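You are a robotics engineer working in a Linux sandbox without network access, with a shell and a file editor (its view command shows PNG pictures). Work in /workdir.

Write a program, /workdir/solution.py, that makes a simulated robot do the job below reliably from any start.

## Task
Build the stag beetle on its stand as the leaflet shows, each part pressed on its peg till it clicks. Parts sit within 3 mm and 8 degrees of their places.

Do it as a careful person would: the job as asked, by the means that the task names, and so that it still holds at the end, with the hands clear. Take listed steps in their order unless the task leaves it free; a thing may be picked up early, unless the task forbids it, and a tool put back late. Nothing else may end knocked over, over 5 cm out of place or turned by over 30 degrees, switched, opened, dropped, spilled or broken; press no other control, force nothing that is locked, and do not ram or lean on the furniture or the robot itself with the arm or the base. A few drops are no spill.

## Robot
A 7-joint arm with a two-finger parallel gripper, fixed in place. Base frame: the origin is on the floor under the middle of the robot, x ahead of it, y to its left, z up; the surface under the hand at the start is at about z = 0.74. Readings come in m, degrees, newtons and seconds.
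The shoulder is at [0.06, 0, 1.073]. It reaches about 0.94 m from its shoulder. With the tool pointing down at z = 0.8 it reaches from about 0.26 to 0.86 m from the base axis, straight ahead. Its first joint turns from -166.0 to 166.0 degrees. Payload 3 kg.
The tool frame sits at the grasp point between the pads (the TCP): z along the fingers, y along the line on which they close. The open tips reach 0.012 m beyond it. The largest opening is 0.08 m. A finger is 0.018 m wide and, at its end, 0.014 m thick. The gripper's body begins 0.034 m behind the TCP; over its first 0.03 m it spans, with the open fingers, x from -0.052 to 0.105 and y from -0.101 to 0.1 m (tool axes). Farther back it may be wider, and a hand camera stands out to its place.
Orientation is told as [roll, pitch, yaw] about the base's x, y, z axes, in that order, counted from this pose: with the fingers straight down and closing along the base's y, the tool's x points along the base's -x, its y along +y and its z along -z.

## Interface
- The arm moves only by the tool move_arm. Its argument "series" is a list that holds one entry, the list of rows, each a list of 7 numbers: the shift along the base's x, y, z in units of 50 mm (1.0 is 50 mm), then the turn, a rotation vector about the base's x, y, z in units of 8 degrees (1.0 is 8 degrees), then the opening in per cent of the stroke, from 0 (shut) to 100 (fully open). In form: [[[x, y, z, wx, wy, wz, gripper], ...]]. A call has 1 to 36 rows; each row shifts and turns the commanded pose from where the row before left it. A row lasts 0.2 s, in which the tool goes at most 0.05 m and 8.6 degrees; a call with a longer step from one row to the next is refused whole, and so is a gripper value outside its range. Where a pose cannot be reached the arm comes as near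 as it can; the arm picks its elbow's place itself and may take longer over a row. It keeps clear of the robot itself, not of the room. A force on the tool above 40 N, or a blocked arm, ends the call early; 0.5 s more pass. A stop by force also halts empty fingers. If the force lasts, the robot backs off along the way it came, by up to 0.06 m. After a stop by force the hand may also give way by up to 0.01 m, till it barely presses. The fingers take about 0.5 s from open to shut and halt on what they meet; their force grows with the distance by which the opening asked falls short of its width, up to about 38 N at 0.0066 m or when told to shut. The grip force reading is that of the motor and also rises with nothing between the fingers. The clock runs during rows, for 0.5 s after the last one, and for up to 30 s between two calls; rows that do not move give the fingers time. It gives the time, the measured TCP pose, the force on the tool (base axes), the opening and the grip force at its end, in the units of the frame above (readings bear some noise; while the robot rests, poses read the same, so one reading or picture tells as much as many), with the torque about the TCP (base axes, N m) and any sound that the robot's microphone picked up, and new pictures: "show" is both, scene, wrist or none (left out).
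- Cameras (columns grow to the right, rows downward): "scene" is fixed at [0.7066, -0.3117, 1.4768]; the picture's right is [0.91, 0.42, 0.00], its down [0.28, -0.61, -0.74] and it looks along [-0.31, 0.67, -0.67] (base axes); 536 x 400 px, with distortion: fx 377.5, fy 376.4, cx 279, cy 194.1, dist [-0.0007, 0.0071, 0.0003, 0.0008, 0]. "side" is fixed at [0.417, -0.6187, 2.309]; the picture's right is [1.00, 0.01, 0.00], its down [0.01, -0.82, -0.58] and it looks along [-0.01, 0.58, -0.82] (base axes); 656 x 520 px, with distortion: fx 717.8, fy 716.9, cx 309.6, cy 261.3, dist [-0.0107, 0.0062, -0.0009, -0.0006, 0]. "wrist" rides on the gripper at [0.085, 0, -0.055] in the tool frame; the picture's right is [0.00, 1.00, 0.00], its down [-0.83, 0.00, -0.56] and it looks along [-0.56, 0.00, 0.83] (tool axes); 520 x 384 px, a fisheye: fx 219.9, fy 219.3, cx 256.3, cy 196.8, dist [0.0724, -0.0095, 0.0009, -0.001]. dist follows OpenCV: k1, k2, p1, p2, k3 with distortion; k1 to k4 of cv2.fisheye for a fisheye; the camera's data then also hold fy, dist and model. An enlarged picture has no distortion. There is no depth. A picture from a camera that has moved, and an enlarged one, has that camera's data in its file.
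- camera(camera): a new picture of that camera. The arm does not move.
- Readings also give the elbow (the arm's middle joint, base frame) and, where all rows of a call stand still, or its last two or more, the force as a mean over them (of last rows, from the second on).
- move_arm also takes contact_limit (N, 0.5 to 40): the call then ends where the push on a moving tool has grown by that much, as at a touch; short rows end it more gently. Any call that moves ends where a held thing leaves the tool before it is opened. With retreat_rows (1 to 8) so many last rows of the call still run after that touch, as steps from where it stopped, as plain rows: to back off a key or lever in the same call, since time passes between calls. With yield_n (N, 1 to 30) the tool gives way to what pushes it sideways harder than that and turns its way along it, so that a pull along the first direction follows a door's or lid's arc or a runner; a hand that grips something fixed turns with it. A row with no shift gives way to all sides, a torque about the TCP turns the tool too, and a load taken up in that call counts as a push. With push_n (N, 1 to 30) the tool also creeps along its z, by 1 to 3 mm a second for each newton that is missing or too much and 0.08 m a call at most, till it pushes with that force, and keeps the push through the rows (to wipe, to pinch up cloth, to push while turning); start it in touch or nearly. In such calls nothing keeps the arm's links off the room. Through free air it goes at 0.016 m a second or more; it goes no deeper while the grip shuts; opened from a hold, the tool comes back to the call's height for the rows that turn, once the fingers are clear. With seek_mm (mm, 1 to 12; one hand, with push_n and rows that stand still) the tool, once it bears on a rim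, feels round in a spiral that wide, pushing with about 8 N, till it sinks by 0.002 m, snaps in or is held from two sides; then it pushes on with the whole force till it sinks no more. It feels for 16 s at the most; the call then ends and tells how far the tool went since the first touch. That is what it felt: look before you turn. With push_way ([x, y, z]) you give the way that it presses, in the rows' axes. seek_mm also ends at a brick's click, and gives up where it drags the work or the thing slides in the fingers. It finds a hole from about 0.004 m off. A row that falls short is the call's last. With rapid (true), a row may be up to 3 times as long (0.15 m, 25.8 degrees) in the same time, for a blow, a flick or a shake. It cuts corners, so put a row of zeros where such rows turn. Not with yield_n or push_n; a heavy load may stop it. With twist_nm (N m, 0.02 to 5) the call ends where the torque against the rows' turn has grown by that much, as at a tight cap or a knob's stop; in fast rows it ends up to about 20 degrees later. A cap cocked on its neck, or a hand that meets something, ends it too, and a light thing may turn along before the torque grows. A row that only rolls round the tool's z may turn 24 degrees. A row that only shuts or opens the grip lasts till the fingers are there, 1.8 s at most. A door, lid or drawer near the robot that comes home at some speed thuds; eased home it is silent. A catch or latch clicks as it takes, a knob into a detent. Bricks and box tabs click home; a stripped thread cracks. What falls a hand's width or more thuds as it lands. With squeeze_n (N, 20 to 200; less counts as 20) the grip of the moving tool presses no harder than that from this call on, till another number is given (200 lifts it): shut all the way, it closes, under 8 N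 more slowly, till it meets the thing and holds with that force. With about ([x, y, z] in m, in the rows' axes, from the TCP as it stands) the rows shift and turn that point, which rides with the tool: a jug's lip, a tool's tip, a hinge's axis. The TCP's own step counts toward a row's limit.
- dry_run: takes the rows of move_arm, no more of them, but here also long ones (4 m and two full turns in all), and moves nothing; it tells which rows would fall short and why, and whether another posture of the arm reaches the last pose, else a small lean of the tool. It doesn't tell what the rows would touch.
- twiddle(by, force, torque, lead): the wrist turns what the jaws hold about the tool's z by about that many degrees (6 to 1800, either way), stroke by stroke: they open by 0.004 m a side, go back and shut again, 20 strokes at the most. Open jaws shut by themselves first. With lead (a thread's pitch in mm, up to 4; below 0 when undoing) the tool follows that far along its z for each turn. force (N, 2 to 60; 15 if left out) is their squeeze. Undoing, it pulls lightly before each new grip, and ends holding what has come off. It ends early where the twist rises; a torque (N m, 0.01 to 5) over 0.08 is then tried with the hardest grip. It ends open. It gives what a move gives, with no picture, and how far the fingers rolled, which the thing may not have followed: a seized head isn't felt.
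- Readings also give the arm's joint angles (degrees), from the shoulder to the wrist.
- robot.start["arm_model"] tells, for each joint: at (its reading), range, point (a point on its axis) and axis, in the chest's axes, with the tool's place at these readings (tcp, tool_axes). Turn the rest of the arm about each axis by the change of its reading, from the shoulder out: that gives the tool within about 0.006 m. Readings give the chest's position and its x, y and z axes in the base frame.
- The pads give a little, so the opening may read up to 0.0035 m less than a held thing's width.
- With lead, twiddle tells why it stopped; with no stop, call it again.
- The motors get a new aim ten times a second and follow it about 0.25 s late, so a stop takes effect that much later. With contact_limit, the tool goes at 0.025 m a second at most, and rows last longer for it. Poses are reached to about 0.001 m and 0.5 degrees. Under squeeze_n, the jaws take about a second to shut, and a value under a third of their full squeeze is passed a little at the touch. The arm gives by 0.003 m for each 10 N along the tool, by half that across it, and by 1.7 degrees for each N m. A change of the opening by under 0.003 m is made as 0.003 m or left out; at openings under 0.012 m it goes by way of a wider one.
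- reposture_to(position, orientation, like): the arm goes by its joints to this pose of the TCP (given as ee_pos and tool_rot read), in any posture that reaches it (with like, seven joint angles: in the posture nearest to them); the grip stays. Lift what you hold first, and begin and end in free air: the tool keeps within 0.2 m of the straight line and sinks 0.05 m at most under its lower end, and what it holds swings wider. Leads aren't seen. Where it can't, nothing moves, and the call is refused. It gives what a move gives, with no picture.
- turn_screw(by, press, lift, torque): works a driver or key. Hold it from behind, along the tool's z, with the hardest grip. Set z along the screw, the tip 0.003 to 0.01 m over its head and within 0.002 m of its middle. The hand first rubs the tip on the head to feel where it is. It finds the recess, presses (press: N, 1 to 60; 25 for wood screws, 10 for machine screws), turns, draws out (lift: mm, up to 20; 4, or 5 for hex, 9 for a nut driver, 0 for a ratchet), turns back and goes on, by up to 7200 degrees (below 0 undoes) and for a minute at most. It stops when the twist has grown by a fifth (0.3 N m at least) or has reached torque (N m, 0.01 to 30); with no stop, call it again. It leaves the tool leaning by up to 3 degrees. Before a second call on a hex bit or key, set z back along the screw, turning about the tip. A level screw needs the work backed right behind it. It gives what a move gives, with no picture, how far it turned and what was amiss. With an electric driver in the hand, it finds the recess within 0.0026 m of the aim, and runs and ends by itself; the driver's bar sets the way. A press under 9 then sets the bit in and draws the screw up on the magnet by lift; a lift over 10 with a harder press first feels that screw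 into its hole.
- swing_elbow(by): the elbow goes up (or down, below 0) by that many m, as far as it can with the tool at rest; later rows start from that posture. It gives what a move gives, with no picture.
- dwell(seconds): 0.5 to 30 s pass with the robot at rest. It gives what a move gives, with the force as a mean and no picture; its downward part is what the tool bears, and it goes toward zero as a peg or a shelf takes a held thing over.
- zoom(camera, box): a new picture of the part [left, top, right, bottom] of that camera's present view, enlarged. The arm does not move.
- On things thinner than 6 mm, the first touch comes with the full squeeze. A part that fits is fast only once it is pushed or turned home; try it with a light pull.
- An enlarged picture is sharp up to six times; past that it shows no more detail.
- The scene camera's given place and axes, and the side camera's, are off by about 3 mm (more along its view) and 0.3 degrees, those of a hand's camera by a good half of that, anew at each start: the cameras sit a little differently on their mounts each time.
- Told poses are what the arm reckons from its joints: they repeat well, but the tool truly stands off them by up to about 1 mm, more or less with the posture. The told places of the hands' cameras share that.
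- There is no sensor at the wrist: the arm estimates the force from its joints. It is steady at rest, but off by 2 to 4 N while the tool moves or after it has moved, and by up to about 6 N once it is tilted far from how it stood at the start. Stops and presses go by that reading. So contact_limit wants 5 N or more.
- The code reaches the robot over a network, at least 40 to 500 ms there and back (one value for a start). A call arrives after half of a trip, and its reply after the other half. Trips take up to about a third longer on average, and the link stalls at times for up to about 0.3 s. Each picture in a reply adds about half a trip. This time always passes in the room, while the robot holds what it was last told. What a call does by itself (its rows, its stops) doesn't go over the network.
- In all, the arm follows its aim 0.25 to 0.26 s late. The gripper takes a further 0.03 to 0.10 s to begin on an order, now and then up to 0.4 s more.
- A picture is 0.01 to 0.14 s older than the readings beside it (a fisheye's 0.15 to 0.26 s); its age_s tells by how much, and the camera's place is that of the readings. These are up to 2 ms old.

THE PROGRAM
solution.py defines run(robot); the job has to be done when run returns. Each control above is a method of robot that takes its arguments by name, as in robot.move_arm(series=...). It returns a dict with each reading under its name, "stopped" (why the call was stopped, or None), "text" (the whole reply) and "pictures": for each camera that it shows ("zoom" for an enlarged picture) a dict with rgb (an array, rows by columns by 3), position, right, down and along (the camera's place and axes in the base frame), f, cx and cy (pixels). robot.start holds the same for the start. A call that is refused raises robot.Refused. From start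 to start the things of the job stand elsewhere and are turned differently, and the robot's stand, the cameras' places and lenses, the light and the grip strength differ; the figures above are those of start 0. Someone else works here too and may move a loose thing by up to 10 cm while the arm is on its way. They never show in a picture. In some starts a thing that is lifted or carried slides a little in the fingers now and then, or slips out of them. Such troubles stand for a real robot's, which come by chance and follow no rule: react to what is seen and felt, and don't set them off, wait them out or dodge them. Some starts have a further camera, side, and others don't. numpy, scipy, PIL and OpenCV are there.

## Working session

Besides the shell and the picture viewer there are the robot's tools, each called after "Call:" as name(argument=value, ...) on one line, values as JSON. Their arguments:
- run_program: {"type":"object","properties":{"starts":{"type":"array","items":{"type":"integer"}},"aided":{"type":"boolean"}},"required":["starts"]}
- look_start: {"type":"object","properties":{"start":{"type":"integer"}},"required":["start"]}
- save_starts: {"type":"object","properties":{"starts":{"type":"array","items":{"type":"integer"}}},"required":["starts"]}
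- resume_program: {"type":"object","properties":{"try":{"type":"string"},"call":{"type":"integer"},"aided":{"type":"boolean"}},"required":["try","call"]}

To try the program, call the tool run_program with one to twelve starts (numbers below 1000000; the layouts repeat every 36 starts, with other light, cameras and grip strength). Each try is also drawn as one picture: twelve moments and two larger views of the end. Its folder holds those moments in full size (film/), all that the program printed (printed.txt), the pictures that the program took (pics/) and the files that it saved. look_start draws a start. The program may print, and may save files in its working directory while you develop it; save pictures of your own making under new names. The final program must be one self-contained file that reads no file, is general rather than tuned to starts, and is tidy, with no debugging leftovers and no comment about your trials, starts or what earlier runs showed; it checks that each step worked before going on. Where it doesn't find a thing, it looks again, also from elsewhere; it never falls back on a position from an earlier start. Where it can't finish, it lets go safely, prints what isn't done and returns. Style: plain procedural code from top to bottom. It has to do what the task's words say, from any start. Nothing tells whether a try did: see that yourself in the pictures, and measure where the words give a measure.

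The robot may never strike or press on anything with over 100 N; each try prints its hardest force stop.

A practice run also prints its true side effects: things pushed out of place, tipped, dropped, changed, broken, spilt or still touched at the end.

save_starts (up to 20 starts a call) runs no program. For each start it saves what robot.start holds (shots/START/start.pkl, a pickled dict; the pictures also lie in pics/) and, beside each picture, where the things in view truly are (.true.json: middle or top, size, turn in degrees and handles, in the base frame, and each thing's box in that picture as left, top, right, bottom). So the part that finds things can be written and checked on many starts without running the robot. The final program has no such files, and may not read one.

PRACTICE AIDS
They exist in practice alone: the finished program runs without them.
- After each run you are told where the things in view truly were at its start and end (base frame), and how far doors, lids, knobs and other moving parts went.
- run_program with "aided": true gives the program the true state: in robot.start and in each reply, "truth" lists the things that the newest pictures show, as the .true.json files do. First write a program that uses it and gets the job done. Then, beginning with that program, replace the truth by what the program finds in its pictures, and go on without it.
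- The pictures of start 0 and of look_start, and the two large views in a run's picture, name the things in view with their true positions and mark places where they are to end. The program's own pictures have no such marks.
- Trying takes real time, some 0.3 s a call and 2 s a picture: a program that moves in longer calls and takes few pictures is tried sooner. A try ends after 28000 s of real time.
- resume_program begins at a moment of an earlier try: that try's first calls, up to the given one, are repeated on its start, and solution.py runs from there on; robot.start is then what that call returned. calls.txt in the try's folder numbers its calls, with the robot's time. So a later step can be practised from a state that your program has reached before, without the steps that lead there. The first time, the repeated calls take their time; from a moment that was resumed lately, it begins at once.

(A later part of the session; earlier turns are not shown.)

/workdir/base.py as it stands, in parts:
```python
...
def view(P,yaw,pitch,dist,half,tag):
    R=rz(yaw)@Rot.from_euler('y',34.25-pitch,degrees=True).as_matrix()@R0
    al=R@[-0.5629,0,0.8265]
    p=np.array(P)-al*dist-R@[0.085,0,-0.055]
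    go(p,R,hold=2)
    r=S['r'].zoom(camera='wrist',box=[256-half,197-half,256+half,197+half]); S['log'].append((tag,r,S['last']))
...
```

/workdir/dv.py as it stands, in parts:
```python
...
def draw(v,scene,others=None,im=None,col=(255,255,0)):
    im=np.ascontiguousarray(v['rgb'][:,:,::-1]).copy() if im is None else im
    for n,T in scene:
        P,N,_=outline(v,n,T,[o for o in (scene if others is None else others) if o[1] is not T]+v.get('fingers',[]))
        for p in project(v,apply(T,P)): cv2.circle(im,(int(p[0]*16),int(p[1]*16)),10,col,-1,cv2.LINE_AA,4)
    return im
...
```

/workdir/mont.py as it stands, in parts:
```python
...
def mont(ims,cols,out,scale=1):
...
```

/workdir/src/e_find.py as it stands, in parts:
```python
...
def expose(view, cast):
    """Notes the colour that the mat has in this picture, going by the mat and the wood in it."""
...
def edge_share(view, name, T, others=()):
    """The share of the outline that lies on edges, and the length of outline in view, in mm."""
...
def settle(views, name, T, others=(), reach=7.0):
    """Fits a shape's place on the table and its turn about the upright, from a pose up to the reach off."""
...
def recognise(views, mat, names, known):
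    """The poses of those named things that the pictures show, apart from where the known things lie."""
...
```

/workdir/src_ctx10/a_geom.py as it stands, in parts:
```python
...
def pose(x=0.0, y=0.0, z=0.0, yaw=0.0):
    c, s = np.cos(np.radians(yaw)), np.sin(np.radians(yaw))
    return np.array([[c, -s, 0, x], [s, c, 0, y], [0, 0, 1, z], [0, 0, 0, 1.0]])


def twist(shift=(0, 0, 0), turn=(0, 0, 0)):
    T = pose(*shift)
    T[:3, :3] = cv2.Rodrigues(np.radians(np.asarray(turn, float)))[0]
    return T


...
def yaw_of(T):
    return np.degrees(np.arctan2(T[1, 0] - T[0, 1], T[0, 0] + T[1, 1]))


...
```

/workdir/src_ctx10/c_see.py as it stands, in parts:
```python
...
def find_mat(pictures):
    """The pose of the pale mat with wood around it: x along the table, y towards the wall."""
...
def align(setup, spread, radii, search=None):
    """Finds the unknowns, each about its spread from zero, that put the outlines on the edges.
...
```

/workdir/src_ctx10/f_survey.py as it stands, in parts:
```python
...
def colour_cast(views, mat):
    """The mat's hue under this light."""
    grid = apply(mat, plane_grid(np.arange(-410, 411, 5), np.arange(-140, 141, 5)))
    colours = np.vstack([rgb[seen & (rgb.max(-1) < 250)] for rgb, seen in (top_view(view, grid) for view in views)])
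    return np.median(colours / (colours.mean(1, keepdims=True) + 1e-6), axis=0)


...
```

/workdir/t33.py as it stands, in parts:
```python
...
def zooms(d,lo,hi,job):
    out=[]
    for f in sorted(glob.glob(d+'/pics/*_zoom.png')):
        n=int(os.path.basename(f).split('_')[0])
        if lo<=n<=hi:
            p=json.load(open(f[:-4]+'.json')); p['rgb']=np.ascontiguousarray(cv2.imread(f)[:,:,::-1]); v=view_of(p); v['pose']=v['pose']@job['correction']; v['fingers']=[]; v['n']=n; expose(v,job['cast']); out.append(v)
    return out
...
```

```bash
cd /workdir; for s in 91 92 93 94 95 96 97 98 100 101; do echo "--- $s"; python3 tr.py runs/045_start$s | grep -v -E "^(head|left wing|right wing) #[0-9]+: take\(\S+ \S+\) (#\S+contact@wiggle_down )?rel\S+ (#\S+contact@set_in_place \|[0-9]+ )?snap[0-9]+( \|)?$" | cut -c1-800; done
```

```text
--- 91
survey True [] table 739.52 corr [-1.3, -1.2, 2.0] [0.04, 0.1, 0.12]
right hind leg #57: take(h0 l8) #65:: the held thing left the tool; t@travel TRAVEL FAILED LOWER FAILED |65 lost['right hind leg'] seek right hind leg 0.77 at[303.0,416.0,754.0] tilt33 truth(304,417,755,-73,33) look take(h0 l0) |85 take(h180 l0) rel[0.8,0.2,3.5] | snap22
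left front leg #165: relocate left wing False take(h115 l8) relocate left front leg True |177 relocate left wing False take(h180 l-8) rel[0.1,-0.2,3.7] | snap22
left jaw #240: relocate left wing False take(h90 l0) rel[0.2,0.0,4.6] | snap22
right jaw #268: drag(left wing h-1 l0) relocate left wing True |276 take(h90 l0) #284: the held thing left the tool; th@travel TRAVEL FAILED LOWER FAILED |284 lost['right jaw'] TRAVEL FAILED TRAVEL FAILED seek right jaw 0.80 at[625.0,307.0,746.0] tilt0 truthNone seek abdomen 0.86 at[484.0,312.0,751.0] tilt0 truth(485,312,751,-76,0) look take(h90 l0) rel[-0.1,-0.2,4.9] | snap17
right wing #511: take(h5 l-8) #516:contact@take_hold rel[-0.7,-0.3,3.3] | snap18
end real1916s
--- 92
survey True [] table 738.79 corr [1.5, -1.1, 3.3] [-0.05, 0.01, -0.08]
left front leg #141: drag(left wing h-1 l0) #148:contact@drag relocate left wing True |149 take(h180 l24) rel[-0.0,-0.3,4.5] | snap22
right front leg #176: drag(right wing h-1 l0) relocate right wing True |184 take(h65 l40) relocate right front leg True |196 take(h180 l0) rel[0.4,-0.2,3.7] | snap22
left jaw #221: take(right feeler h202 l0) relocate right feeler True |233 take(h124 l32) relocate left jaw True |245 take(h90 l0) rel[-0.1,-0.6,4.1] | snap20
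left wing #456: drag(h-1 l0) relocate left wing True |464 take(h175 l0) rel[0.7,-0.2,4.2] #480:contact@set_in_place |482 snap25
left wing case #516: drag(h-1 l0) relocate left wing case True |526 take(h180 l8) #534:: the held thing left the tool; t@travel TRAVEL FAILED LOWER FAILED |534 lost['left wing case'] TRAVEL FAILED TRAVEL FAILED seek left wing case 0.88 at[584.0,399.0,747.0] tilt0 truth(584,400,748,-95,0) look take(h180 l0) rel[-0.1,0.2,4.1] snap24 |
end real1528s
--- 93
survey True [] table 739.82 corr [0.7, -1.1, 0.2] [-0.07, 0.09, -0.29]
left middle leg #84: take(left front leg h164 l0) TRAVEL FAILED seek left front leg 0.98 at[329.0,575.0,746.0] tilt0 truth(331,573,746,-38,0) look HOLD FAILED relocate left front leg True |96 drag(left wing h-1 l0) relocate left wing True |104 take(h180 l0) rel[-0.3,-0.1,4.1] | snap22
right front leg #185: drag(right wing h-1 l0) relocate right wing True |193 take(h16 l8) relocate right front leg True |205 take(h0 l0) rel[0.9,0.3,4.0] | snap22
right jaw #258: take(h56 l-16) relocate right jaw True |270 take(h90 l0) rel[-0.1,0.5,4.9] | snap21
end real1514s
--- 94
survey True [] table 739.56 corr [-0.0, -1.6, 1.2] [-0.18, -0.1, 0.21]
right hind leg #56: take(h0 l8) #64: the held thing left the tool; th@travel TRAVEL FAILED LOWER FAILED |64 lost['right hind leg'] seek right hind leg 0.90 at[319.0,284.0,746.0] tilt0 truth(319,286,746,-30,0) look take(h150 l0) relocate right hind leg True |84 take(h0 l8) rel[0.1,0.3,4.1] | snap27
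right middle leg #139: take(h0 l8) #147: the held thing left the tool; th@travel TRAVEL FAILED LOWER FAILED |147 lost['right middle leg'] seek right middle leg 0.87 at[386.0,280.0,745.0] tilt0 truth(386,281,746,-46,0) look take(h0 l8) rel[-0.7,-0.1,5.2] | snap24
left front leg #182: drag(left wing h-1 l0) relocate left wing True |190 take(left wing h184 l32) relocate left wing True |202 take(h180 l16) rel[-0.3,-0.2,4.5] | snap23
left feeler #311: take(h180 l-16) #319:: the held thing left the tool; t@travel TRAVEL FAILED LOWER FAILED |319 lost['left feeler'] TRAVEL FAILED seek left feeler 0.95 at[257.0,570.0,745.0] tilt0 truth(258,570,746,-51,0) look take(h180 l24) rel[-0.5,0.2,4.1] | snap22
neck shield #451: take(h90 l0) #459:: the held thing left the tool; t@travel TRAVEL FAILED LOWER FAILED |459 lost['neck shield'] TRAVEL FAILED seek neck shield 0.46 at[370.0,365.0,751.0] tilt170 truth(371,365,753,-73,172) look drag(h-1 l144) seek neck shield 0.60 at[401.0,328.0,754.0] tilt174 truth(401,329,753,-75,172) look |483 take(h0 l147) seek neck shield 0.63 at[401.0,328.0,754.0] tilt167 truth(401,329,753,-75,172) look HOLD FAILED |497 take(h0 l155) seek neck shield 0.61 at[400.0,329.0,753.0] tilt176 truth(401,329,753,-75,172) look HOLD FAILED |511 take(h0 l149) tumble w24 from(-30,-4) to(80,10) tilt69 seek neck shield 0.49 at[507.0,197.0,761.0] tilt83 truth(507,194,755,180,90) look |532 take(h0 l53) seek neck shield 0.52 at[506.0,195.0,754.0] tilt90 truth(507,194,755,180,90) look HO
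name plate #600: take(h90 l-8) NOSIGHT rel[0.3,-3.8,1.4]p8 rel[1.0,1.0,2.0] snap18 | lost['stand']
left wing #631: lost['stand'] look take(h175 l0) rel[1.0,-0.3,4.7] | snap19
right wing #660: drag(h-1 l0) relocate right wing True |668 take(h5 l40) rel[-0.4,-0.5,4.7] #685:contact@set_in_place |687 snap18
end real2087s
--- 95
survey False ['left hind leg', 'right hind leg', 'left middle leg', 'right middle leg', 'left front leg', 'right front leg', 'left jaw', 'right jaw', 'left feeler', 'right feeler', 'thorax', 'abdomen', 'head', 'neck shield', 'name plate', 'left wing', 'right wing', 'left wing case', 'right wing case'] table 740.0 corr [0.0, 0.0, 0.0] [0.0, 0.0, 0.0]
survey False ['left hind leg', 'right hind leg', 'left middle leg', 'right middle leg', 'left front leg', 'right front leg', 'left jaw', 'right jaw', 'left feeler', 'right feeler', 'thorax', 'abdomen', 'head', 'neck shield', 'name plate', 'left wing', 'right wing', 'left wing case', 'right wing case'] table 740.0 corr [0.0, 0.0, 0.0] [0.0, 0.0, 0.0]
end real80s
--- 96
survey True [] table 739.8 corr [-0.6, 1.2, 0.4] [-0.01, -0.05, 0.2]
left hind leg #30: take(stand h90 l0) take(h180 l0) rel[-0.0,-0.2,4.0] | snap25
right hind leg #66: take(stand h90 l0) take(h0 l0) rel[-0.7,0.4,3.8] | snap21
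left middle leg #101: take(left front leg h115 l0) relocate left front leg True |113 relocate left wing False take(h180 l0) rel[-0.1,0.1,4.9] | snap25
left front leg #169: relocate left wing False take(h180 l8) rel[0.4,-0.1,3.6] | snap21
right front leg #196: relocate right wing False take(h16 l8) relocate right front leg True |208 relocate right wing False take(h0 l0) rel[0.0,-0.0,3.5] | snap25
left jaw #235: drag(left wing h-1 l0) relocate left wing True |243 relocate right wing False take(h90 l0) rel[-0.1,-0.6,4.1] | snap20
right jaw #270: relocate right wing False take(h90 l0) rel[0.0,-0.6,4.7] | snap23
neck shield #428: take(stand h90 l0) take(h90 l0) rel[0.4,-0.4,2.3] snap19 |
end real2069s
--- 97
survey True [] table 739.86 corr [0.5, -1.3, 1.8] [-0.11, -0.04, 0.01]
left front leg #139: drag(left wing h-1 l0) relocate left wing True |147 take(h115 l8) relocate left front leg True |159 take(h180 l8) rel[0.3,-0.3,3.5] | snap22
right front leg #186: relocate right wing False take(h16 l8) relocate right front leg True |198 relocate right wing False take(h0 l0) rel[-0.2,0.2,4.5] | snap20
left jaw #226: drag(right wing h-1 l-10) relocate right wing True |234 relocate left jaw False
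end real1055s
--- 98
survey True [] table 739.66 corr [-0.4, -1.7, 2.5] [-0.12, 0.21, -0.41]
right middle leg #111: take(h0 l8) rel[0.2,-0.1,5.0] #127:contact@set_in_place |129 snap24
left front leg #137: drag(left wing h-1 l0) #144:contact@drag relocate left wing True |145 drag(left wing h-1 l0) #152:contact@drag relocate left wing True |153 drag(left wing h-1 l0) #160:contact@drag relocate left wing True |161 drag(left wing h-1 l0) #168:contact@drag relocate left wing True |169 drag(left wing h-1 l-0) #176:contact@drag relocate left wing True |177 take(h180 l40) rel[0.1,-0.0,4.3] | snap23
left jaw #238: take(h90 l0) #246:: the held thing left the tool; t@travel TRAVEL FAILED LOWER FAILED |246 lost['left jaw'] TRAVEL FAILED seek left jaw 0.83 at[554.0,253.0,746.0] tilt0 truth(553,254,746,-89,0) look take(h90 l8) rel[0.1,-0.3,4.3] | snap26
left wing #476: drag(h-1 l0) relocate left wing True |484 take(h175 l0) rel[0.4,-0.3,4.6] #500:contact@set_in_place |502 snap26
right wing case #568: take(h0 l0) #575: the held thing left the tool; th@pick_up |575 lost['right wing case'] TRAVEL FAILED TRAVEL FAILED seek right wing case 0.90 at[696.0,-193.0,747.0] tilt0 truthNone look take(h0 l0) rel[0.0,-0.4,3.9] snap17 |
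end real1776s
--- 100
survey True [] table 740.4 corr [2.3, -0.7, -1.7] [-0.26, 0.03, -0.22]
left front leg #136: relocate left wing False take(h115 l0) relocate left front leg True |148 drag(left wing h-1 l0) relocate left wing True |156 take(left wing h184 l16) relocate left wing True |168 take(h180 l-8) rel[-0.1,0.3,3.8] | snap21
abdomen #362: take(h0 l0) relocate abdomen True |374 take(h90 l0) rel[0.1,0.6,1.8] snap22 |
end real1681s
--- 101
survey True [] table 738.37 corr [0.4, -3.0, 4.2] [-0.2, 0.2, -0.08]
left hind leg #30: take(stand h90 l0) take(h180 l0) rel[-0.2,0.2,3.8] | snap27
left middle leg #90: take(left front leg h164 l0) relocate left front leg True |102 take(h180 l0) rel[0.0,0.1,5.8] #118:contact@set_in_place |120 snap20
right middle leg #128: take(h0 l0) rel[0.3,0.2,5.9] rel[0.2,-0.3,6.0] #153:contact@set_in_place |155 snap20
right front leg #197: drag(right wing h-1 l0) relocate right wing True |205 take(h16 l8) relocate right front leg True |217 take(h0 l0) rel[0.5,-0.2,3.2] | snap22
left jaw #243: take(h90 l0) rel[0.1,0.4,3.8]p8 | snap22
neck shield #417: take(h270 l-16) rel[0.1,-0.2,3.4]p-12 snap16 |
end real1569s
```

```bash
cd /workdir && sed -n 1,93p src/f_survey.py; head -50 runs/045_start95/trace.txt | cut -c1-150; ls runs/045_start95/pics | grep png | tr '\n' ' '
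```

```text
# ---------------------------------------------------------------- getting to know the table

WALL = 268.0


def leaflet(xs, foot):
    """Points on a tent-shaped leaflet whose front foot runs through the (xs, foot) of the mat's frame."""
    heights = np.arange(0, 301, 8)
    front = [(x, y + 0.145 * z, z) for x, y in zip(xs[::2], foot[::2]) for z in heights]
    ends = [(xs[k], y, z) for k in (0, -1) for z in heights for y in np.arange(foot[k] + 0.145 * z, WALL, 8)]
    return np.array(front + ends)


def begin(robot):
    """The job's state, with a cautious guess of the room that holds until the room is measured."""
    job = {"robot": robot, "mat": find_mat(robot.start["pictures"]), "wall": WALL - 18, "levels": [],
           "correction": np.eye(4), "cast": np.ones(3), "opening": 80.0,
           "poses": {}, "lost": set(), "guesses": {}, "refuted": [], "stand levels": [], "pulled": 0.0,
           "fitted": [], "held": None, "on peg": None, "clicked": False, "misses": 0, "failed": []}
    shape_stand([])
    note(job, robot.start)
    job["aim"] = job["tool"]
    job["lens"] = view_of(robot.start["pictures"]["wrist"])
    job["mount"] = inverse(job["tool"]) @ job["lens"]["pose"]
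    xs = np.arange(-800, 801, 8)
    beside = plane_grid(np.r_[-700:-470:20, 480:701:20], np.arange(-160, 200, 20), 200).reshape(-1, 3)
    job["room"] = apply(job["mat"], np.vstack([leaflet(xs, 0 * xs + 155), beside]))
    return job


def overview(job):
    """Pictures from high above all along the table, and of each end from two more places."""
    mat, views, ends = job["mat"], [], []
    side = np.sign(apply(inverse(mat), job["tool"][:3, 3])[0]) or 1
    for x in side * np.array([510, 350, 180, 0, -180, -350, -510]):
        view = look_at(job, apply(mat, (x, 35, 0)), 235, 400, yaw_of(mat) + 180)
        views += [view] if view else []
        if view and abs(x) > 500:
            ends.append([view])
            for shift in ((0, -75, 0), (-np.sign(x) * 65, 35, 0)):
                if travel(job, pose(*mat[:3, :3] @ shift) @ job["aim"]):
                    ends[-1].append(photograph(job, disc(apply(mat, (1.05 * x, -10, 30)), 175)))
    return views, ends


def colour_cast(views, mat):
    """The mat's hue under this light."""
    grid = apply(mat, plane_grid(np.arange(-410, 411, 5), np.arange(-140, 141, 5)))
    colours = np.vstack([rgb[seen & (rgb.max(-1) < 250)] for rgb, seen in (top_view(view, grid) for view in views)])
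    return np.median(colours / (colours.mean(1, keepdims=True) + 1e-6), axis=0)


def calibrate(job):
    """Finds how the camera really sits on the hand, and the table's height, from pictures of the bare stand."""
    stand = job["poses"]["stand"]
    views = [look_at(job, apply(stand, (0, 30, DECK)), 55, 190, yaw_of(stand) + turn, slant)
             for turn, slant in ((160, 32), (90, 0), (90, 38), (20, 32))]
    views = [view for view in views if view]
    if len(views) < 3:
        return False
    stand = settle(views, "stand", stand, reach=8)

    def setup(x):
        return [({**view, "pose": view["pose"] @ twist(x[:3], x[3:6])}, "stand", stand @ pose(*x[6:]), view["fingers"])
                for view in views]

    x = align(setup, (2, 2, 3, 0.2, 0.2, 0.2, 4, 4, 1, 2), (24, 18, 14, 10, 7, 5, 3, 2, 2))
    if min(edge_share(*item)[0] for item in setup(x)) < 0.5:
        return False
    job["correction"] = job["correction"] @ twist(x[:3], x[3:6])
    job["poses"]["stand"] = stand @ pose(*x[6:])
    job["mat"][2, 3] = job["poses"]["stand"][2, 3]
    return True


def back_strip(views, mat, xs, ys):
    """Where some picture shows bare wood behind the mat, and where all of them show paper."""
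    grid = apply(mat, plane_grid(xs, ys))
    wood = np.zeros(grid.shape[:2], bool)
    paper = ~wood
    for view in views:
        rgb, seen = top_view(view, grid)
        t = tones(rgb, view["white"])
        warm = (t[..., 0] > 0.14) & (t[..., 1] > 0.15)
        wood |= seen & warm
        paper &= ~seen | (~warm & (t[..., 2] > -0.8))
    return wood, paper


def find_wall(job, views):
    """Squares the mat's frame up with the line along which the wood ends."""
#1  travel<look_at r22 t6 p[581.1,156.5,1048.1] F[-1.0,1.0,1.0] w80.2 q[29,-2,-6,128,-33,48,-90]
#2 zoom photograph<look_at
#3  travel<overview r6 t8 p[526.7,104.3,1048.3] F[1.0,1.0,-0.0] w80.2 q[27,-14,-8,141,-36,47,-91]
#4 zoom photograph<overview
#5  travel<overview r6 t10 p[506.6,175.5,1048.4] F[-0.0,-0.0,0.0] w80.2 q[31,-12,-2,139,-33,51,-84]
#6 zoom photograph<overview
#7  travel<look_at r6 t12 p[475.6,255.2,1048.1] F[0.0,1.0,1.0] w80.2 q[35,-9,3,134,-30,56,-77]
#8 zoom photograph<look_at
#9  travel<look_at r8 t14 p[368.9,360.3,1047.5] F[1.0,0.0,0.0] w80.2 q[43,-7,14,131,-25,65,-63]
#10 zoom photograph<look_at
#11  travel<look_at r9 t17 p[253.7,484.0,1056.5] F[0.0,0.0,1.0] w80.2 q[50,1,23,118,-17,69,-53]
#12 zoom photograph<look_at
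#13  travel<look_at r9 t19 p[146.2,608.2,1055.7] F[1.0,0.0,0.0] w80.2 q[65,21,24,92,-21,82,-38]
#14 zoom photograph<look_at
#15  travel<look_at r8 t22 p[28.4,709.8,1055.8] F[0.0,1.0,1.0] w80.2 q[80,42,27,61,-31,92,-48]
#16 zoom photograph<look_at
#17  travel<look_at r12 t25 p[-60.0,769.5,1048.3] F[-1.0,0.0,0.0] w80.2 q[84,44,31,65,-49,73,-92]
#18 zoom photograph<look_at
#19  travel<overview r6 t27 p[-113.8,717.1,1048.2] F[-2.0,1.0,0.0] w80.2 q[85,36,33,77,-48,71,-85]
#20 zoom photograph<overview
#21  travel<overview r6 t28 p[-43.6,694.6,1048.1] F[-2.0,0.0,-0.0] w80.2 q[75,28,34,91,-45,64,-87]
#22 zoom photograph<overview
#23  travel<look_at r18 t35 p[303.7,451.1,883.6] F[-0.0,-1.0,2.0] w80.2 q[40,12,20,134,-8,33,-51]
#24 zoom photograph<look_at
#25  travel<look_at r13 t38 p[329.8,505.6,879.7] F[-0.0,1.0,2.0] w80.2 q[52,32,9,99,0,73,12]
#26 zoom photograph<look_at
#27  travel<look_at r8 t40 p[279.4,447.6,886.2] F[-0.0,1.0,2.0] w80.2 q[55,7,7,144,-10,19,24]
#28 zoom photograph<look_at
#29  travel<look_at r13 t44 p[280.6,472.1,882.6] F[0.0,1.0,0.0] w80.2 q[62,12,2,133,0,33,86]
#30 zoom photograph<look_at
survey False ['left hind leg', 'right hind leg', 'left middle leg', 'right middle leg', 'left front leg', 'right front leg', 'left jaw', 'right jaw', 
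#31  travel<look_at r35 t52 p[-58.6,770.0,1048.9] F[-1.0,-0.0,-0.0] w80.2 q[85,43,30,65,-48,72,-93]
#32 zoom photograph<look_at
#33  travel<overview r6 t54 p[-112.3,717.9,1048.9] F[0.0,2.0,-0.0] w80.2 q[85,36,32,78,-47,71,-85]
#34 zoom photograph<overview
#35  travel<overview r6 t56 p[-42.7,694.9,1049.4] F[1.0,1.0,-1.0] w80.2 q[76,27,33,91,-45,63,-88]
#36 zoom photograph<overview
#37  travel<look_at r11 t59 p[28.4,710.5,1055.2] F[1.0,0.0,-0.0] w80.2 q[81,42,25,61,-30,91,-49]
#38 zoom photograph<look_at
#39  travel<look_at r9 t61 p[146.1,607.6,1056.5] F[-0.0,2.0,-0.0] w80.2 q[66,20,23,92,-21,81,-39]
#40 zoom photograph<look_at
#41  travel<look_at r9 t64 p[253.3,484.4,1054.8] F[-0.0,2.0,0.0] w80.2 q[54,1,19,118,-17,70,-53]
#42 zoom photograph<look_at
#43  travel<look_at r9 t66 p[369.6,360.3,1048.6] F[1.0,3.0,1.0] w80.2 q[45,-7,11,131,-26,64,-63]
#44 zoom photograph<look_at
#45  travel<look_at r8 t69 p[475.1,255.5,1048.6] F[0.0,1.0,-0.0] w80.2 q[37,-9,2,134,-31,56,-76]
#46 zoom photograph<look_at
#47  travel<look_at r8 t71 p[581.0,155.8,1047.5] F[-1.0,1.0,1.0] w80.2 q[28,-2,-6,128,-33,49,-90]
#48 zoom photograph<look_at
#49  travel<overview r6 t73 p[527.0,103.2,1047.9] F[1.0,1.0,-0.0] w80.2 q[30,-14,-12,141,-37,47,-90]
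000_scene.png 000_side.png 000_wrist.png 003_zoom.png 005_zoom.png 007_zoom.png 010_zoom.png 012_zoom.png 014_zoom.png 017_zoom.png 019_zoom.png 022_zoom.png 024_zoom.png 026_zoom.png 029_zoom.png 031_zoom.png 034_zoom.png 036_zoom.png 039_zoom.png 041_zoom.png 043_zoom.png 046_zoom.png 048_zoom.png 051_zoom.png 053_zoom.png 055_zoom.png 058_zoom.png 060_zoom.png 062_zoom.png 065_zoom.png 067_zoom.png 070_zoom.png 072_zoom.png 
```

View /workdir/runs/045_start95/film.png

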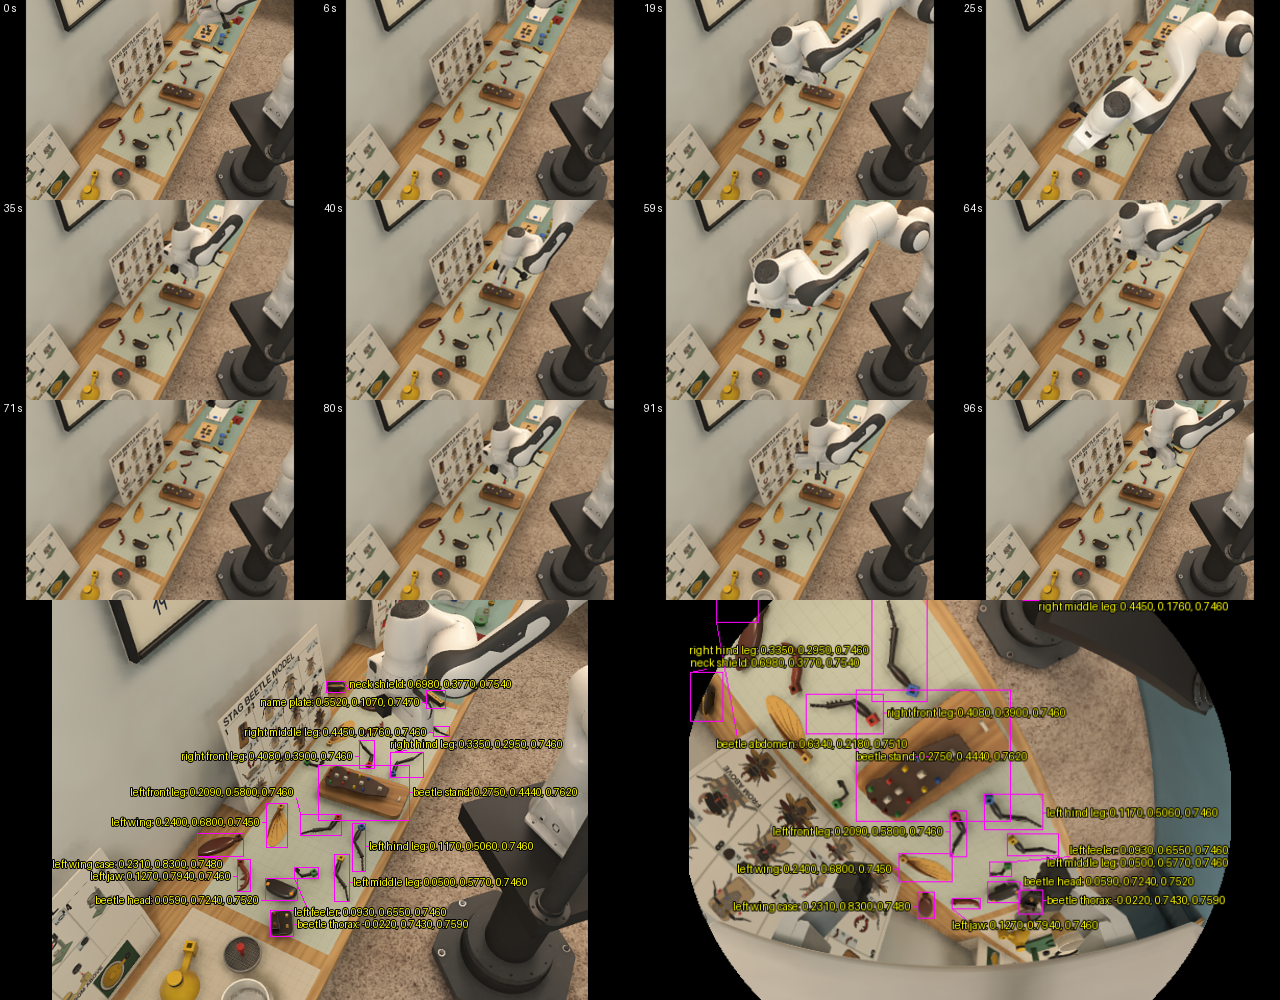

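```bash
cd /workdir && cat t33.py | head -30; cat src/c_see.py | sed -n 1,227p
```

```text
from dv import *
import json
def zooms(d,lo,hi,job):
    out=[]
    for f in sorted(glob.glob(d+'/pics/*_zoom.png')):
        n=int(os.path.basename(f).split('_')[0])
        if lo<=n<=hi:
            p=json.load(open(f[:-4]+'.json')); p['rgb']=np.ascontiguousarray(cv2.imread(f)[:,:,::-1]); v=view_of(p); v['pose']=v['pose']@job['correction']; v['fingers']=[]; v['n']=n; expose(v,job['cast']); out.append(v)
    return out
if __name__=='__main__':
  ims=[]
  for d,j,at in (('runs/040_start78','job86.pkl',(-388,191)),('runs/040_start79',None,(-272,222))):
    j=j or sorted(glob.glob(d+'/job*.pkl'),key=lambda f:int(f.split('job')[1][:-4]))[0].split('/')[-1]
    job=pickle.load(open(d+'/'+j,'rb')); mat=job['mat']
    V=zooms(d,0,32,job); name='left jaw'
    for v in V:
        p=project(v,apply(mat,(*at,7)))
        if not in_picture(v,p,-20): continue
        c=candidates(v,mat,{name:template(name)})[name]
        res=[]
        for s,T in c:
            T=settle([v],name,T); m=apply(inverse(mat)@T,middle_of(name)); res.append((round(s,2),m[:2].round().tolist(),round(yaw_of(T)),round(agreement(v,name,T),2),round(edge_share(v,name,T)[0],2)))
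        print(d,v['n'],p.round(),v['rgb'].shape,res)
        k=220/120
        M=np.array([[k,0,110-k*p[0]],[0,k,110-k*p[1]]]); im=cv2.warpAffine(np.ascontiguousarray(v['rgb'][:,:,::-1]),M,(220,220),flags=cv2.INTER_CUBIC); cv2.putText(im,f"{d[-2:]} {v['n']}",(2,12),0,.42,(0,0,255)); ims.append(im)
  while len(ims)%5: ims.append(ims[0]*0)
  cv2.imwrite('v/a.png',np.vstack([np.hstack(ims[i:i+5]) for i in range(0,len(ims),5)]))


# ---------------------------------------------------------------- cameras

def view_of(picture):
    """A picture with its camera's told pose, and a softened copy in which edges are sought."""
    view = dict(picture)
    u, _, v = np.linalg.svd(np.array([picture["right"], picture["down"], picture["along"]]).T)
    view["pose"] = pose(*np.array(picture["position"]) * 1000)
    view["pose"][:3, :3] = u @ v
    view["soft"] = np.sqrt(cv2.GaussianBlur(picture["rgb"].astype(np.float32), (0, 0), 0.8) + 25)
    return view


def project(view, points):
    q = apply(inverse(view["pose"]), points)
    if view.get("model") == "fisheye":
        r = np.hypot(q[..., 0], q[..., 1]) + 1e-9
        a = np.arctan2(r, q[..., 2])
        scale = a * np.polyval(list(view["dist"])[3::-1] + [1], a * a) / r
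    else:
        scale = 1 / np.maximum(q[..., 2], 1)
    return q[..., :2] * (scale * view["f"])[..., None] + (view["cx"], view["cy"])


def rays(view, pixels):
    way = np.c_[(pixels - (view["cx"], view["cy"])) / view["f"], np.ones(len(pixels))]
    return way / np.linalg.norm(way, axis=1, keepdims=True) @ view["pose"][:3, :3].T


def ground_behind(view, pixels, mat):
    """The places (x, y) in the mat's plane and frame that lie behind the pixels."""
    way, eye = rays(view, pixels), view["pose"][:3, 3]
    return apply(inverse(mat), eye + way * ((mat[2, 3] - eye[2]) / np.minimum(way[:, 2], -0.3))[:, None])[:, :2]


def in_picture(view, pixels, border=0):
    return ((pixels >= border) & (pixels < np.array(view["rgb"].shape[1::-1]) - 1 - border)).all(-1)


def sample(image, pixels):
    pixels = pixels.astype(np.float32)
    return cv2.remap(image, pixels[..., 0], pixels[..., 1], cv2.INTER_LINEAR, borderMode=cv2.BORDER_REPLICATE)


def plane_grid(xs, ys, z=0.0):
    x, y = np.meshgrid(xs, ys)
    return np.stack([x, y, np.full(x.shape, z)], -1)


def top_view(view, points):
    """The picture's colours at a grid of points, and where the picture covers them."""
    pixels = project(view, points)
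    return sample(view["rgb"], pixels).astype(np.float32), in_picture(view, pixels)


def find_mat(pictures):
    """The pose of the pale mat with wood around it: x along the table, y towards the wall."""
    x, y = np.meshgrid(np.arange(-480, 481, 6), np.arange(-186, 241, 6))
    inner = (abs(x) < 420) & (abs(y) < 150)
    rim = inner & ((abs(x) > 390) | (abs(y) > 120))
    strips = ((abs(x) > 436) & (abs(x) < 452) & (abs(y) < 160)) | ((y < -164) & (y > -178))
    back = (y > 166) & ((abs(x) > 240) | (y < 178))
    pattern = (strips / strips.sum() + back / back.sum() - rim / rim.sum() - inner / inner.sum()).astype(np.float32)
    views = [view_of(pictures[name]) for name in ("scene", "wrist")]
    grid = plane_grid(np.arange(-1000, 1000, 6), np.arange(100, 1050, 6))
    best = (-np.inf, None)
    for yaw in range(-200, 21, 2):
        frame = pose(0, 0, TABLE, yaw)
        points, total = apply(frame, grid), 0
        for view in views:
            rgb, seen = top_view(view, points)
            way = points - view["pose"][:3, 3]
            seen &= way @ view["pose"][:3, 2] > 0.35 * np.linalg.norm(way, axis=-1)
            if seen.any():
                warm = np.log((rgb[..., 0] + 10) / (rgb[..., 2] + 10))
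                wood = np.clip((warm - np.percentile(warm[seen], 25)) / 0.5, 0, 1)
                total = total + cv2.matchTemplate(np.where(seen, wood - 0.3, 0).astype(np.float32), pattern,
                                                  cv2.TM_CCORR)
        if np.ndim(total):
            _, score, _, (u, v) = cv2.minMaxLoc(total)
            if score > best[0]:
                best = (score, frame @ pose(*grid[v, u] + (480, 186, 0)))
    return best[1]


# ---------------------------------------------------------------- fitting shapes to pictures
# A scene is a list of (shape name, pose).

# Log of red over green, log of green over blue and log brightness, against the mat; then the hue's tolerance.
PAINTS = {"black": (0.09, 0.01, -1.0, 0.1), "brown": (0.19, 0.05, -0.75, 0.07), "rust": (0.42, 0.11, -0.85, 0.11),
          "wood": (0.26, 0.3, -0.3, 0.07), "amber": (0.25, 0.48, -0.22, 0.1), "yellow": (0.17, 0.56, -0.1, 0.14),
          "red": (0.78, 0.04, -0.55, 0.2), "blue": (-0.22, -0.43, -0.45, 0.17), "green": (-0.43, 0.4, -0.65, 0.18),
          "white": (0.08, 0.02, -0.1, 0.1), "label": (0.15, 0.5, -0.1, 0.16), "orange": (0.34, 0.74, -0.26, 0.17),
          "ochre": (0.4, 0.41, -0.84, 0.09), "tan": (0.22, 0.38, -0.22, 0.09)}
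# Other looks of the glossy paints, which depend on the light that they mirror.
SHEENS = {"rust": [(0.58, 0.2, -0.85, 0.1), (0.38, 0.01, -0.45, 0.08), (0.23, -0.03, -0.25, 0.06)],
          "brown": [(0.24, 0.1, -0.8, 0.06)], "yellow": [(0.19, 0.76, -0.12, 0.14)]}
ROUND_WEIGHT = 0.15
BRIGHTNESS = {"": -0.15, **{colour: paint[2] for colour, paint in PAINTS.items()}}


def first_hit(view, pixels, scene):
    """The distance to the nearest solid behind each pixel, and that solid's colour."""
    depth, colours = np.full(len(pixels), np.inf), np.full(len(pixels), "", "U6")
    ways = rays(view, pixels)
    for name, T in scene:
        eye, way = apply(inverse(T), view["pose"][:3, 3]), ways @ T[:3, :3]
        for s in SHAPES[name]:
            off = s["middle"] - eye
            near = np.flatnonzero(off @ off - (way @ off) ** 2 < s["radius"] ** 2)
            if len(near):
                slope = way[near] @ s["planes"][:, :3].T + 1e-12
                reach = -(s["planes"][:, :3] @ eye + s["planes"][:, 3]) / slope
                enter = np.where(slope < 0, reach, 0).max(1)
                hit = (enter < np.where(slope > 0, reach, np.inf).min(1)) & (enter < depth[near])
                depth[near[hit]], colours[near[hit]] = enter[hit], s["colour"]
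    return depth, colours


def outline(view, name, T, others=(), step=3.0):
    """Points of the shape where the picture should show an edge, their normals, and their kinds.

    A kind is whether the picture gets brighter along the normal, and whether the edge is of a block or a peg.
    """
    points, normals, colours, square = [], [], [], []
    for s in SHAPES[name]:
        pixels = project(view, apply(T, s["corners"]))
        if (pixels.max(0) < 0).any() or (pixels.min(0) > view["rgb"].shape[1::-1]).any():
            continue
        a = cv2.convexHull(pixels.astype(np.float32), returnPoints=False)[:, 0]
        b = np.roll(a, -1)
        side = pixels[b] - pixels[a]
        length = np.linalg.norm(side, axis=1) + 1e-9
        ends = np.cumsum(length)
        along = np.arange(step / 2, min(ends[-1], 6000), step)
        k = np.searchsorted(ends, along)
        share = (1 - (ends[k] - along) / length[k])[:, None]
        points += list(s["corners"][a[k]] * (1 - share) + s["corners"][b[k]] * share)
        normals += list(side[k, ::-1] * (1, -1) / length[k, None])
        colours += [s["colour"]] * len(k)
        square += [s["square"]] * len(k)
    points, normals, colours = np.reshape(points, (-1, 3)), np.reshape(normals, (-1, 2)), np.array(colours, "U6")
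    placed = apply(T, points)
    pixels, distance = project(view, placed), np.linalg.norm(placed - view["pose"][:3, 3], axis=1)
    depth, beyond = first_hit(view, pixels + normals * (0.4 * view["f"] / distance)[:, None], [(name, T), *others])
    keep = (depth > distance - 1.5) & (beyond != colours) & (colours != "wood") & in_picture(view, pixels, 4)
    rise = np.array([BRIGHTNESS.get(b, np.nan) - BRIGHTNESS.get(a, np.nan) for a, b in zip(colours, beyond)])
    return points[keep], normals[keep], np.c_[1 * (rise > 0.42) - (rise < -0.42), square][keep]


def edge_strength(view, pixels, normals, kinds, offsets):
    """The colour step across each outline point's normal, at offsets half a pixel apart."""
    if not len(pixels):
        return np.zeros((0, len(offsets)))
    offsets = np.r_[offsets[0] - 0.5, offsets, offsets[-1] + 0.5]
    line = pixels[:, None] + normals[:, None] * offsets[None, :, None]
    aside = (normals[:, ::-1] * (1.5, -1.5))[:, None]
    profile = (sample(view["soft"], line) + sample(view["soft"], line + aside) + sample(view["soft"], line - aside)) / 3
    step = profile[:, 2:] - profile[:, :-2]
    return np.linalg.norm(step, axis=2) * (step.sum(2) * kinds[:, :1] >= 0)


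def nearest_edges(view, name, T, others, radius):
    """Outline points, their normals, the pixels of the edges near them, and their weights (0 with no edge)."""
    points, normals, kinds = outline(view, name, T, others)
    pixels = project(view, apply(T, points))
    offsets = np.arange(-radius - 0.5, radius + 0.6, 0.5)
    strength = edge_strength(view, pixels, normals, kinds, offsets)
    k = np.clip((strength * np.exp(-0.8 * (offsets / radius) ** 2)).argmax(1), 1, len(offsets) - 2)
    rows = np.arange(len(k))
    for _ in range(2):
        k = np.clip(k + np.argmax([strength[rows, k + d] for d in (-1, 0, 1)], axis=0) - 1, 1, len(offsets) - 2)
    before, peak, after = (strength[rows, k + d] for d in (-1, 0, 1))
    offset = offsets[k] + 0.5 * np.clip(0.5 * (before - after) / np.minimum(before - 2 * peak + after, -1e-6), -1, 1)
    found = (peak >= np.maximum(before, after)) & (peak > 0.25)
    return points, normals, pixels + normals * offset[:, None], found * np.where(kinds[:, 1], 1, ROUND_WEIGHT)


def rough_alignment(setup, spread):
    """Tries many values of the unknowns, each up to its spread from zero, for the most outline on edges."""
    x = np.zeros(len(spread))
    outlines = [outline(*item, 5.0) for item in setup(x)]

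    def offsets(x):
        return np.concatenate([(project(view, apply(T, points)) * normals).sum(1)
                               for (view, _, T, _), (points, normals, _) in zip(setup(x), outlines)])

    slopes = np.stack([(offsets(d) - offsets(x)) / 1e-3 for d in 1e-3 * np.eye(len(x))], 1)
    if not len(slopes):
        return x
    reach = int(np.clip(np.percentile(abs(slopes) @ spread, 90), 3, 70))
    strength = np.vstack([edge_strength(view, project(view, apply(T, points)), normals, kinds,
                                        np.arange(-reach, reach + 0.1, 0.5))
                          for (view, _, T, _), (points, normals, kinds) in zip(setup(x), outlines)])
    chance, weight = np.random.default_rng(0), 1 + 2 * np.vstack([kinds[:, 1:] for _, _, kinds in outlines])
    for scale in (1, 0.4, 0.15):
        votes = ndimage.gaussian_filter1d(weight * strength / (strength + 2), 0.16 * reach * scale)
        tries = x + chance.uniform(-scale, scale, (1500, len(x))) * spread
        k = np.clip(2 * (tries @ slopes.T + reach) + 0.5, 0, 4 * reach).astype(int)
        x = tries[votes[np.arange(len(votes)), k].sum(1).argmax()]
    return x


def align(setup, spread, radii, search=None):
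    """Finds the unknowns, each about its spread from zero, that put the outlines on the edges.

    setup(unknowns) gives a list of (view, shape name, pose, other things in the scene).
    """
    spread = np.asarray(spread, float)
    x = rough_alignment(setup, np.asarray(search, float)) if search else np.zeros(len(spread))
    for radius in radii:
        matches = [nearest_edges(*item, radius) for item in setup(x)]

        def misses(x):
            return np.concatenate([((project(view, apply(T, points)) - edges) * normals).sum(1)
                                   for (view, _, T, _), (points, normals, edges, _) in zip(setup(x), matches)])

        miss, trust = misses(x), np.concatenate([match[3] for match in matches])
        slopes = np.stack([(misses(x + d) - miss) / 1e-3 for d in 1e-3 * np.eye(len(x))], 1)
        step = np.zeros(len(x))
        for softness in (0.6, 0.4, 0.3, 0.3):
            weight = trust / (1 + ((miss + slopes @ step) / (softness * radius)) ** 2) ** 2 / radius ** 2
            step = -np.linalg.solve(slopes.T @ (slopes * weight[:, None]) + np.diag(spread ** -2),
                                    slopes.T @ (weight * miss) + x / spread ** 2)
        x = x + step
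    return x
```

```bash
cd /workdir && cat > t48.py <<'E'
from t33 import *
d=sys.argv[1]
job={'correction':np.eye(4),'cast':np.ones(3)}
V=zooms(d,0,999,job); lo=int(sys.argv[2]) if len(sys.argv)>2 else 11
P={k:{**json.load(open(f'{d}/pics/000_{k}.json')),'rgb':cv2.imread(f'{d}/pics/000_{k}.png')[:,:,::-1].copy()} for k in ('scene','wrist')}
mat=find_mat(P); cast=colour_cast(V[:11],mat)
for v in V: expose(v,cast)
stand=recognise([V[i] for i in (0,3,4,5,6,7,8)],mat,['stand'],{})['stand']; print(stand[:3,3],yaw_of(stand))
views=V[lo:lo+4]
stand = settle(views, "stand", stand, reach=8); print(stand[:3,3],yaw_of(stand))
def setup(x):
    return [({**view, "pose": view["pose"] @ twist(x[:3], x[3:6])}, "stand", stand @ pose(*x[6:]), view["fingers"]) for view in views]
x = align(setup, (2, 2, 3, 0.2, 0.2, 0.2, 4, 4, 1, 2), (24, 18, 14, 10, 7, 5, 3, 2, 2)); print(x.round(2),[round(edge_share(*it)[0],2) for it in setup(x)])
mont([draw(it[0],[(it[1],it[2])]) for it in setup(x)],2,'v/a.png')
E
python3 t48.py runs/045_start95
```

```text
[276.18482298 443.90688343 740.        ] -41.09307791123741
[275.78756941 441.58970691 740.        ] -41.165841903738624
[ 1.11  1.57  0.92 -0.08 -0.    0.2  -1.58  1.92  0.5  -0.13] [np.float64(0.81), np.float64(0.39), np.float64(0.89), np.float64(0.71)]
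```

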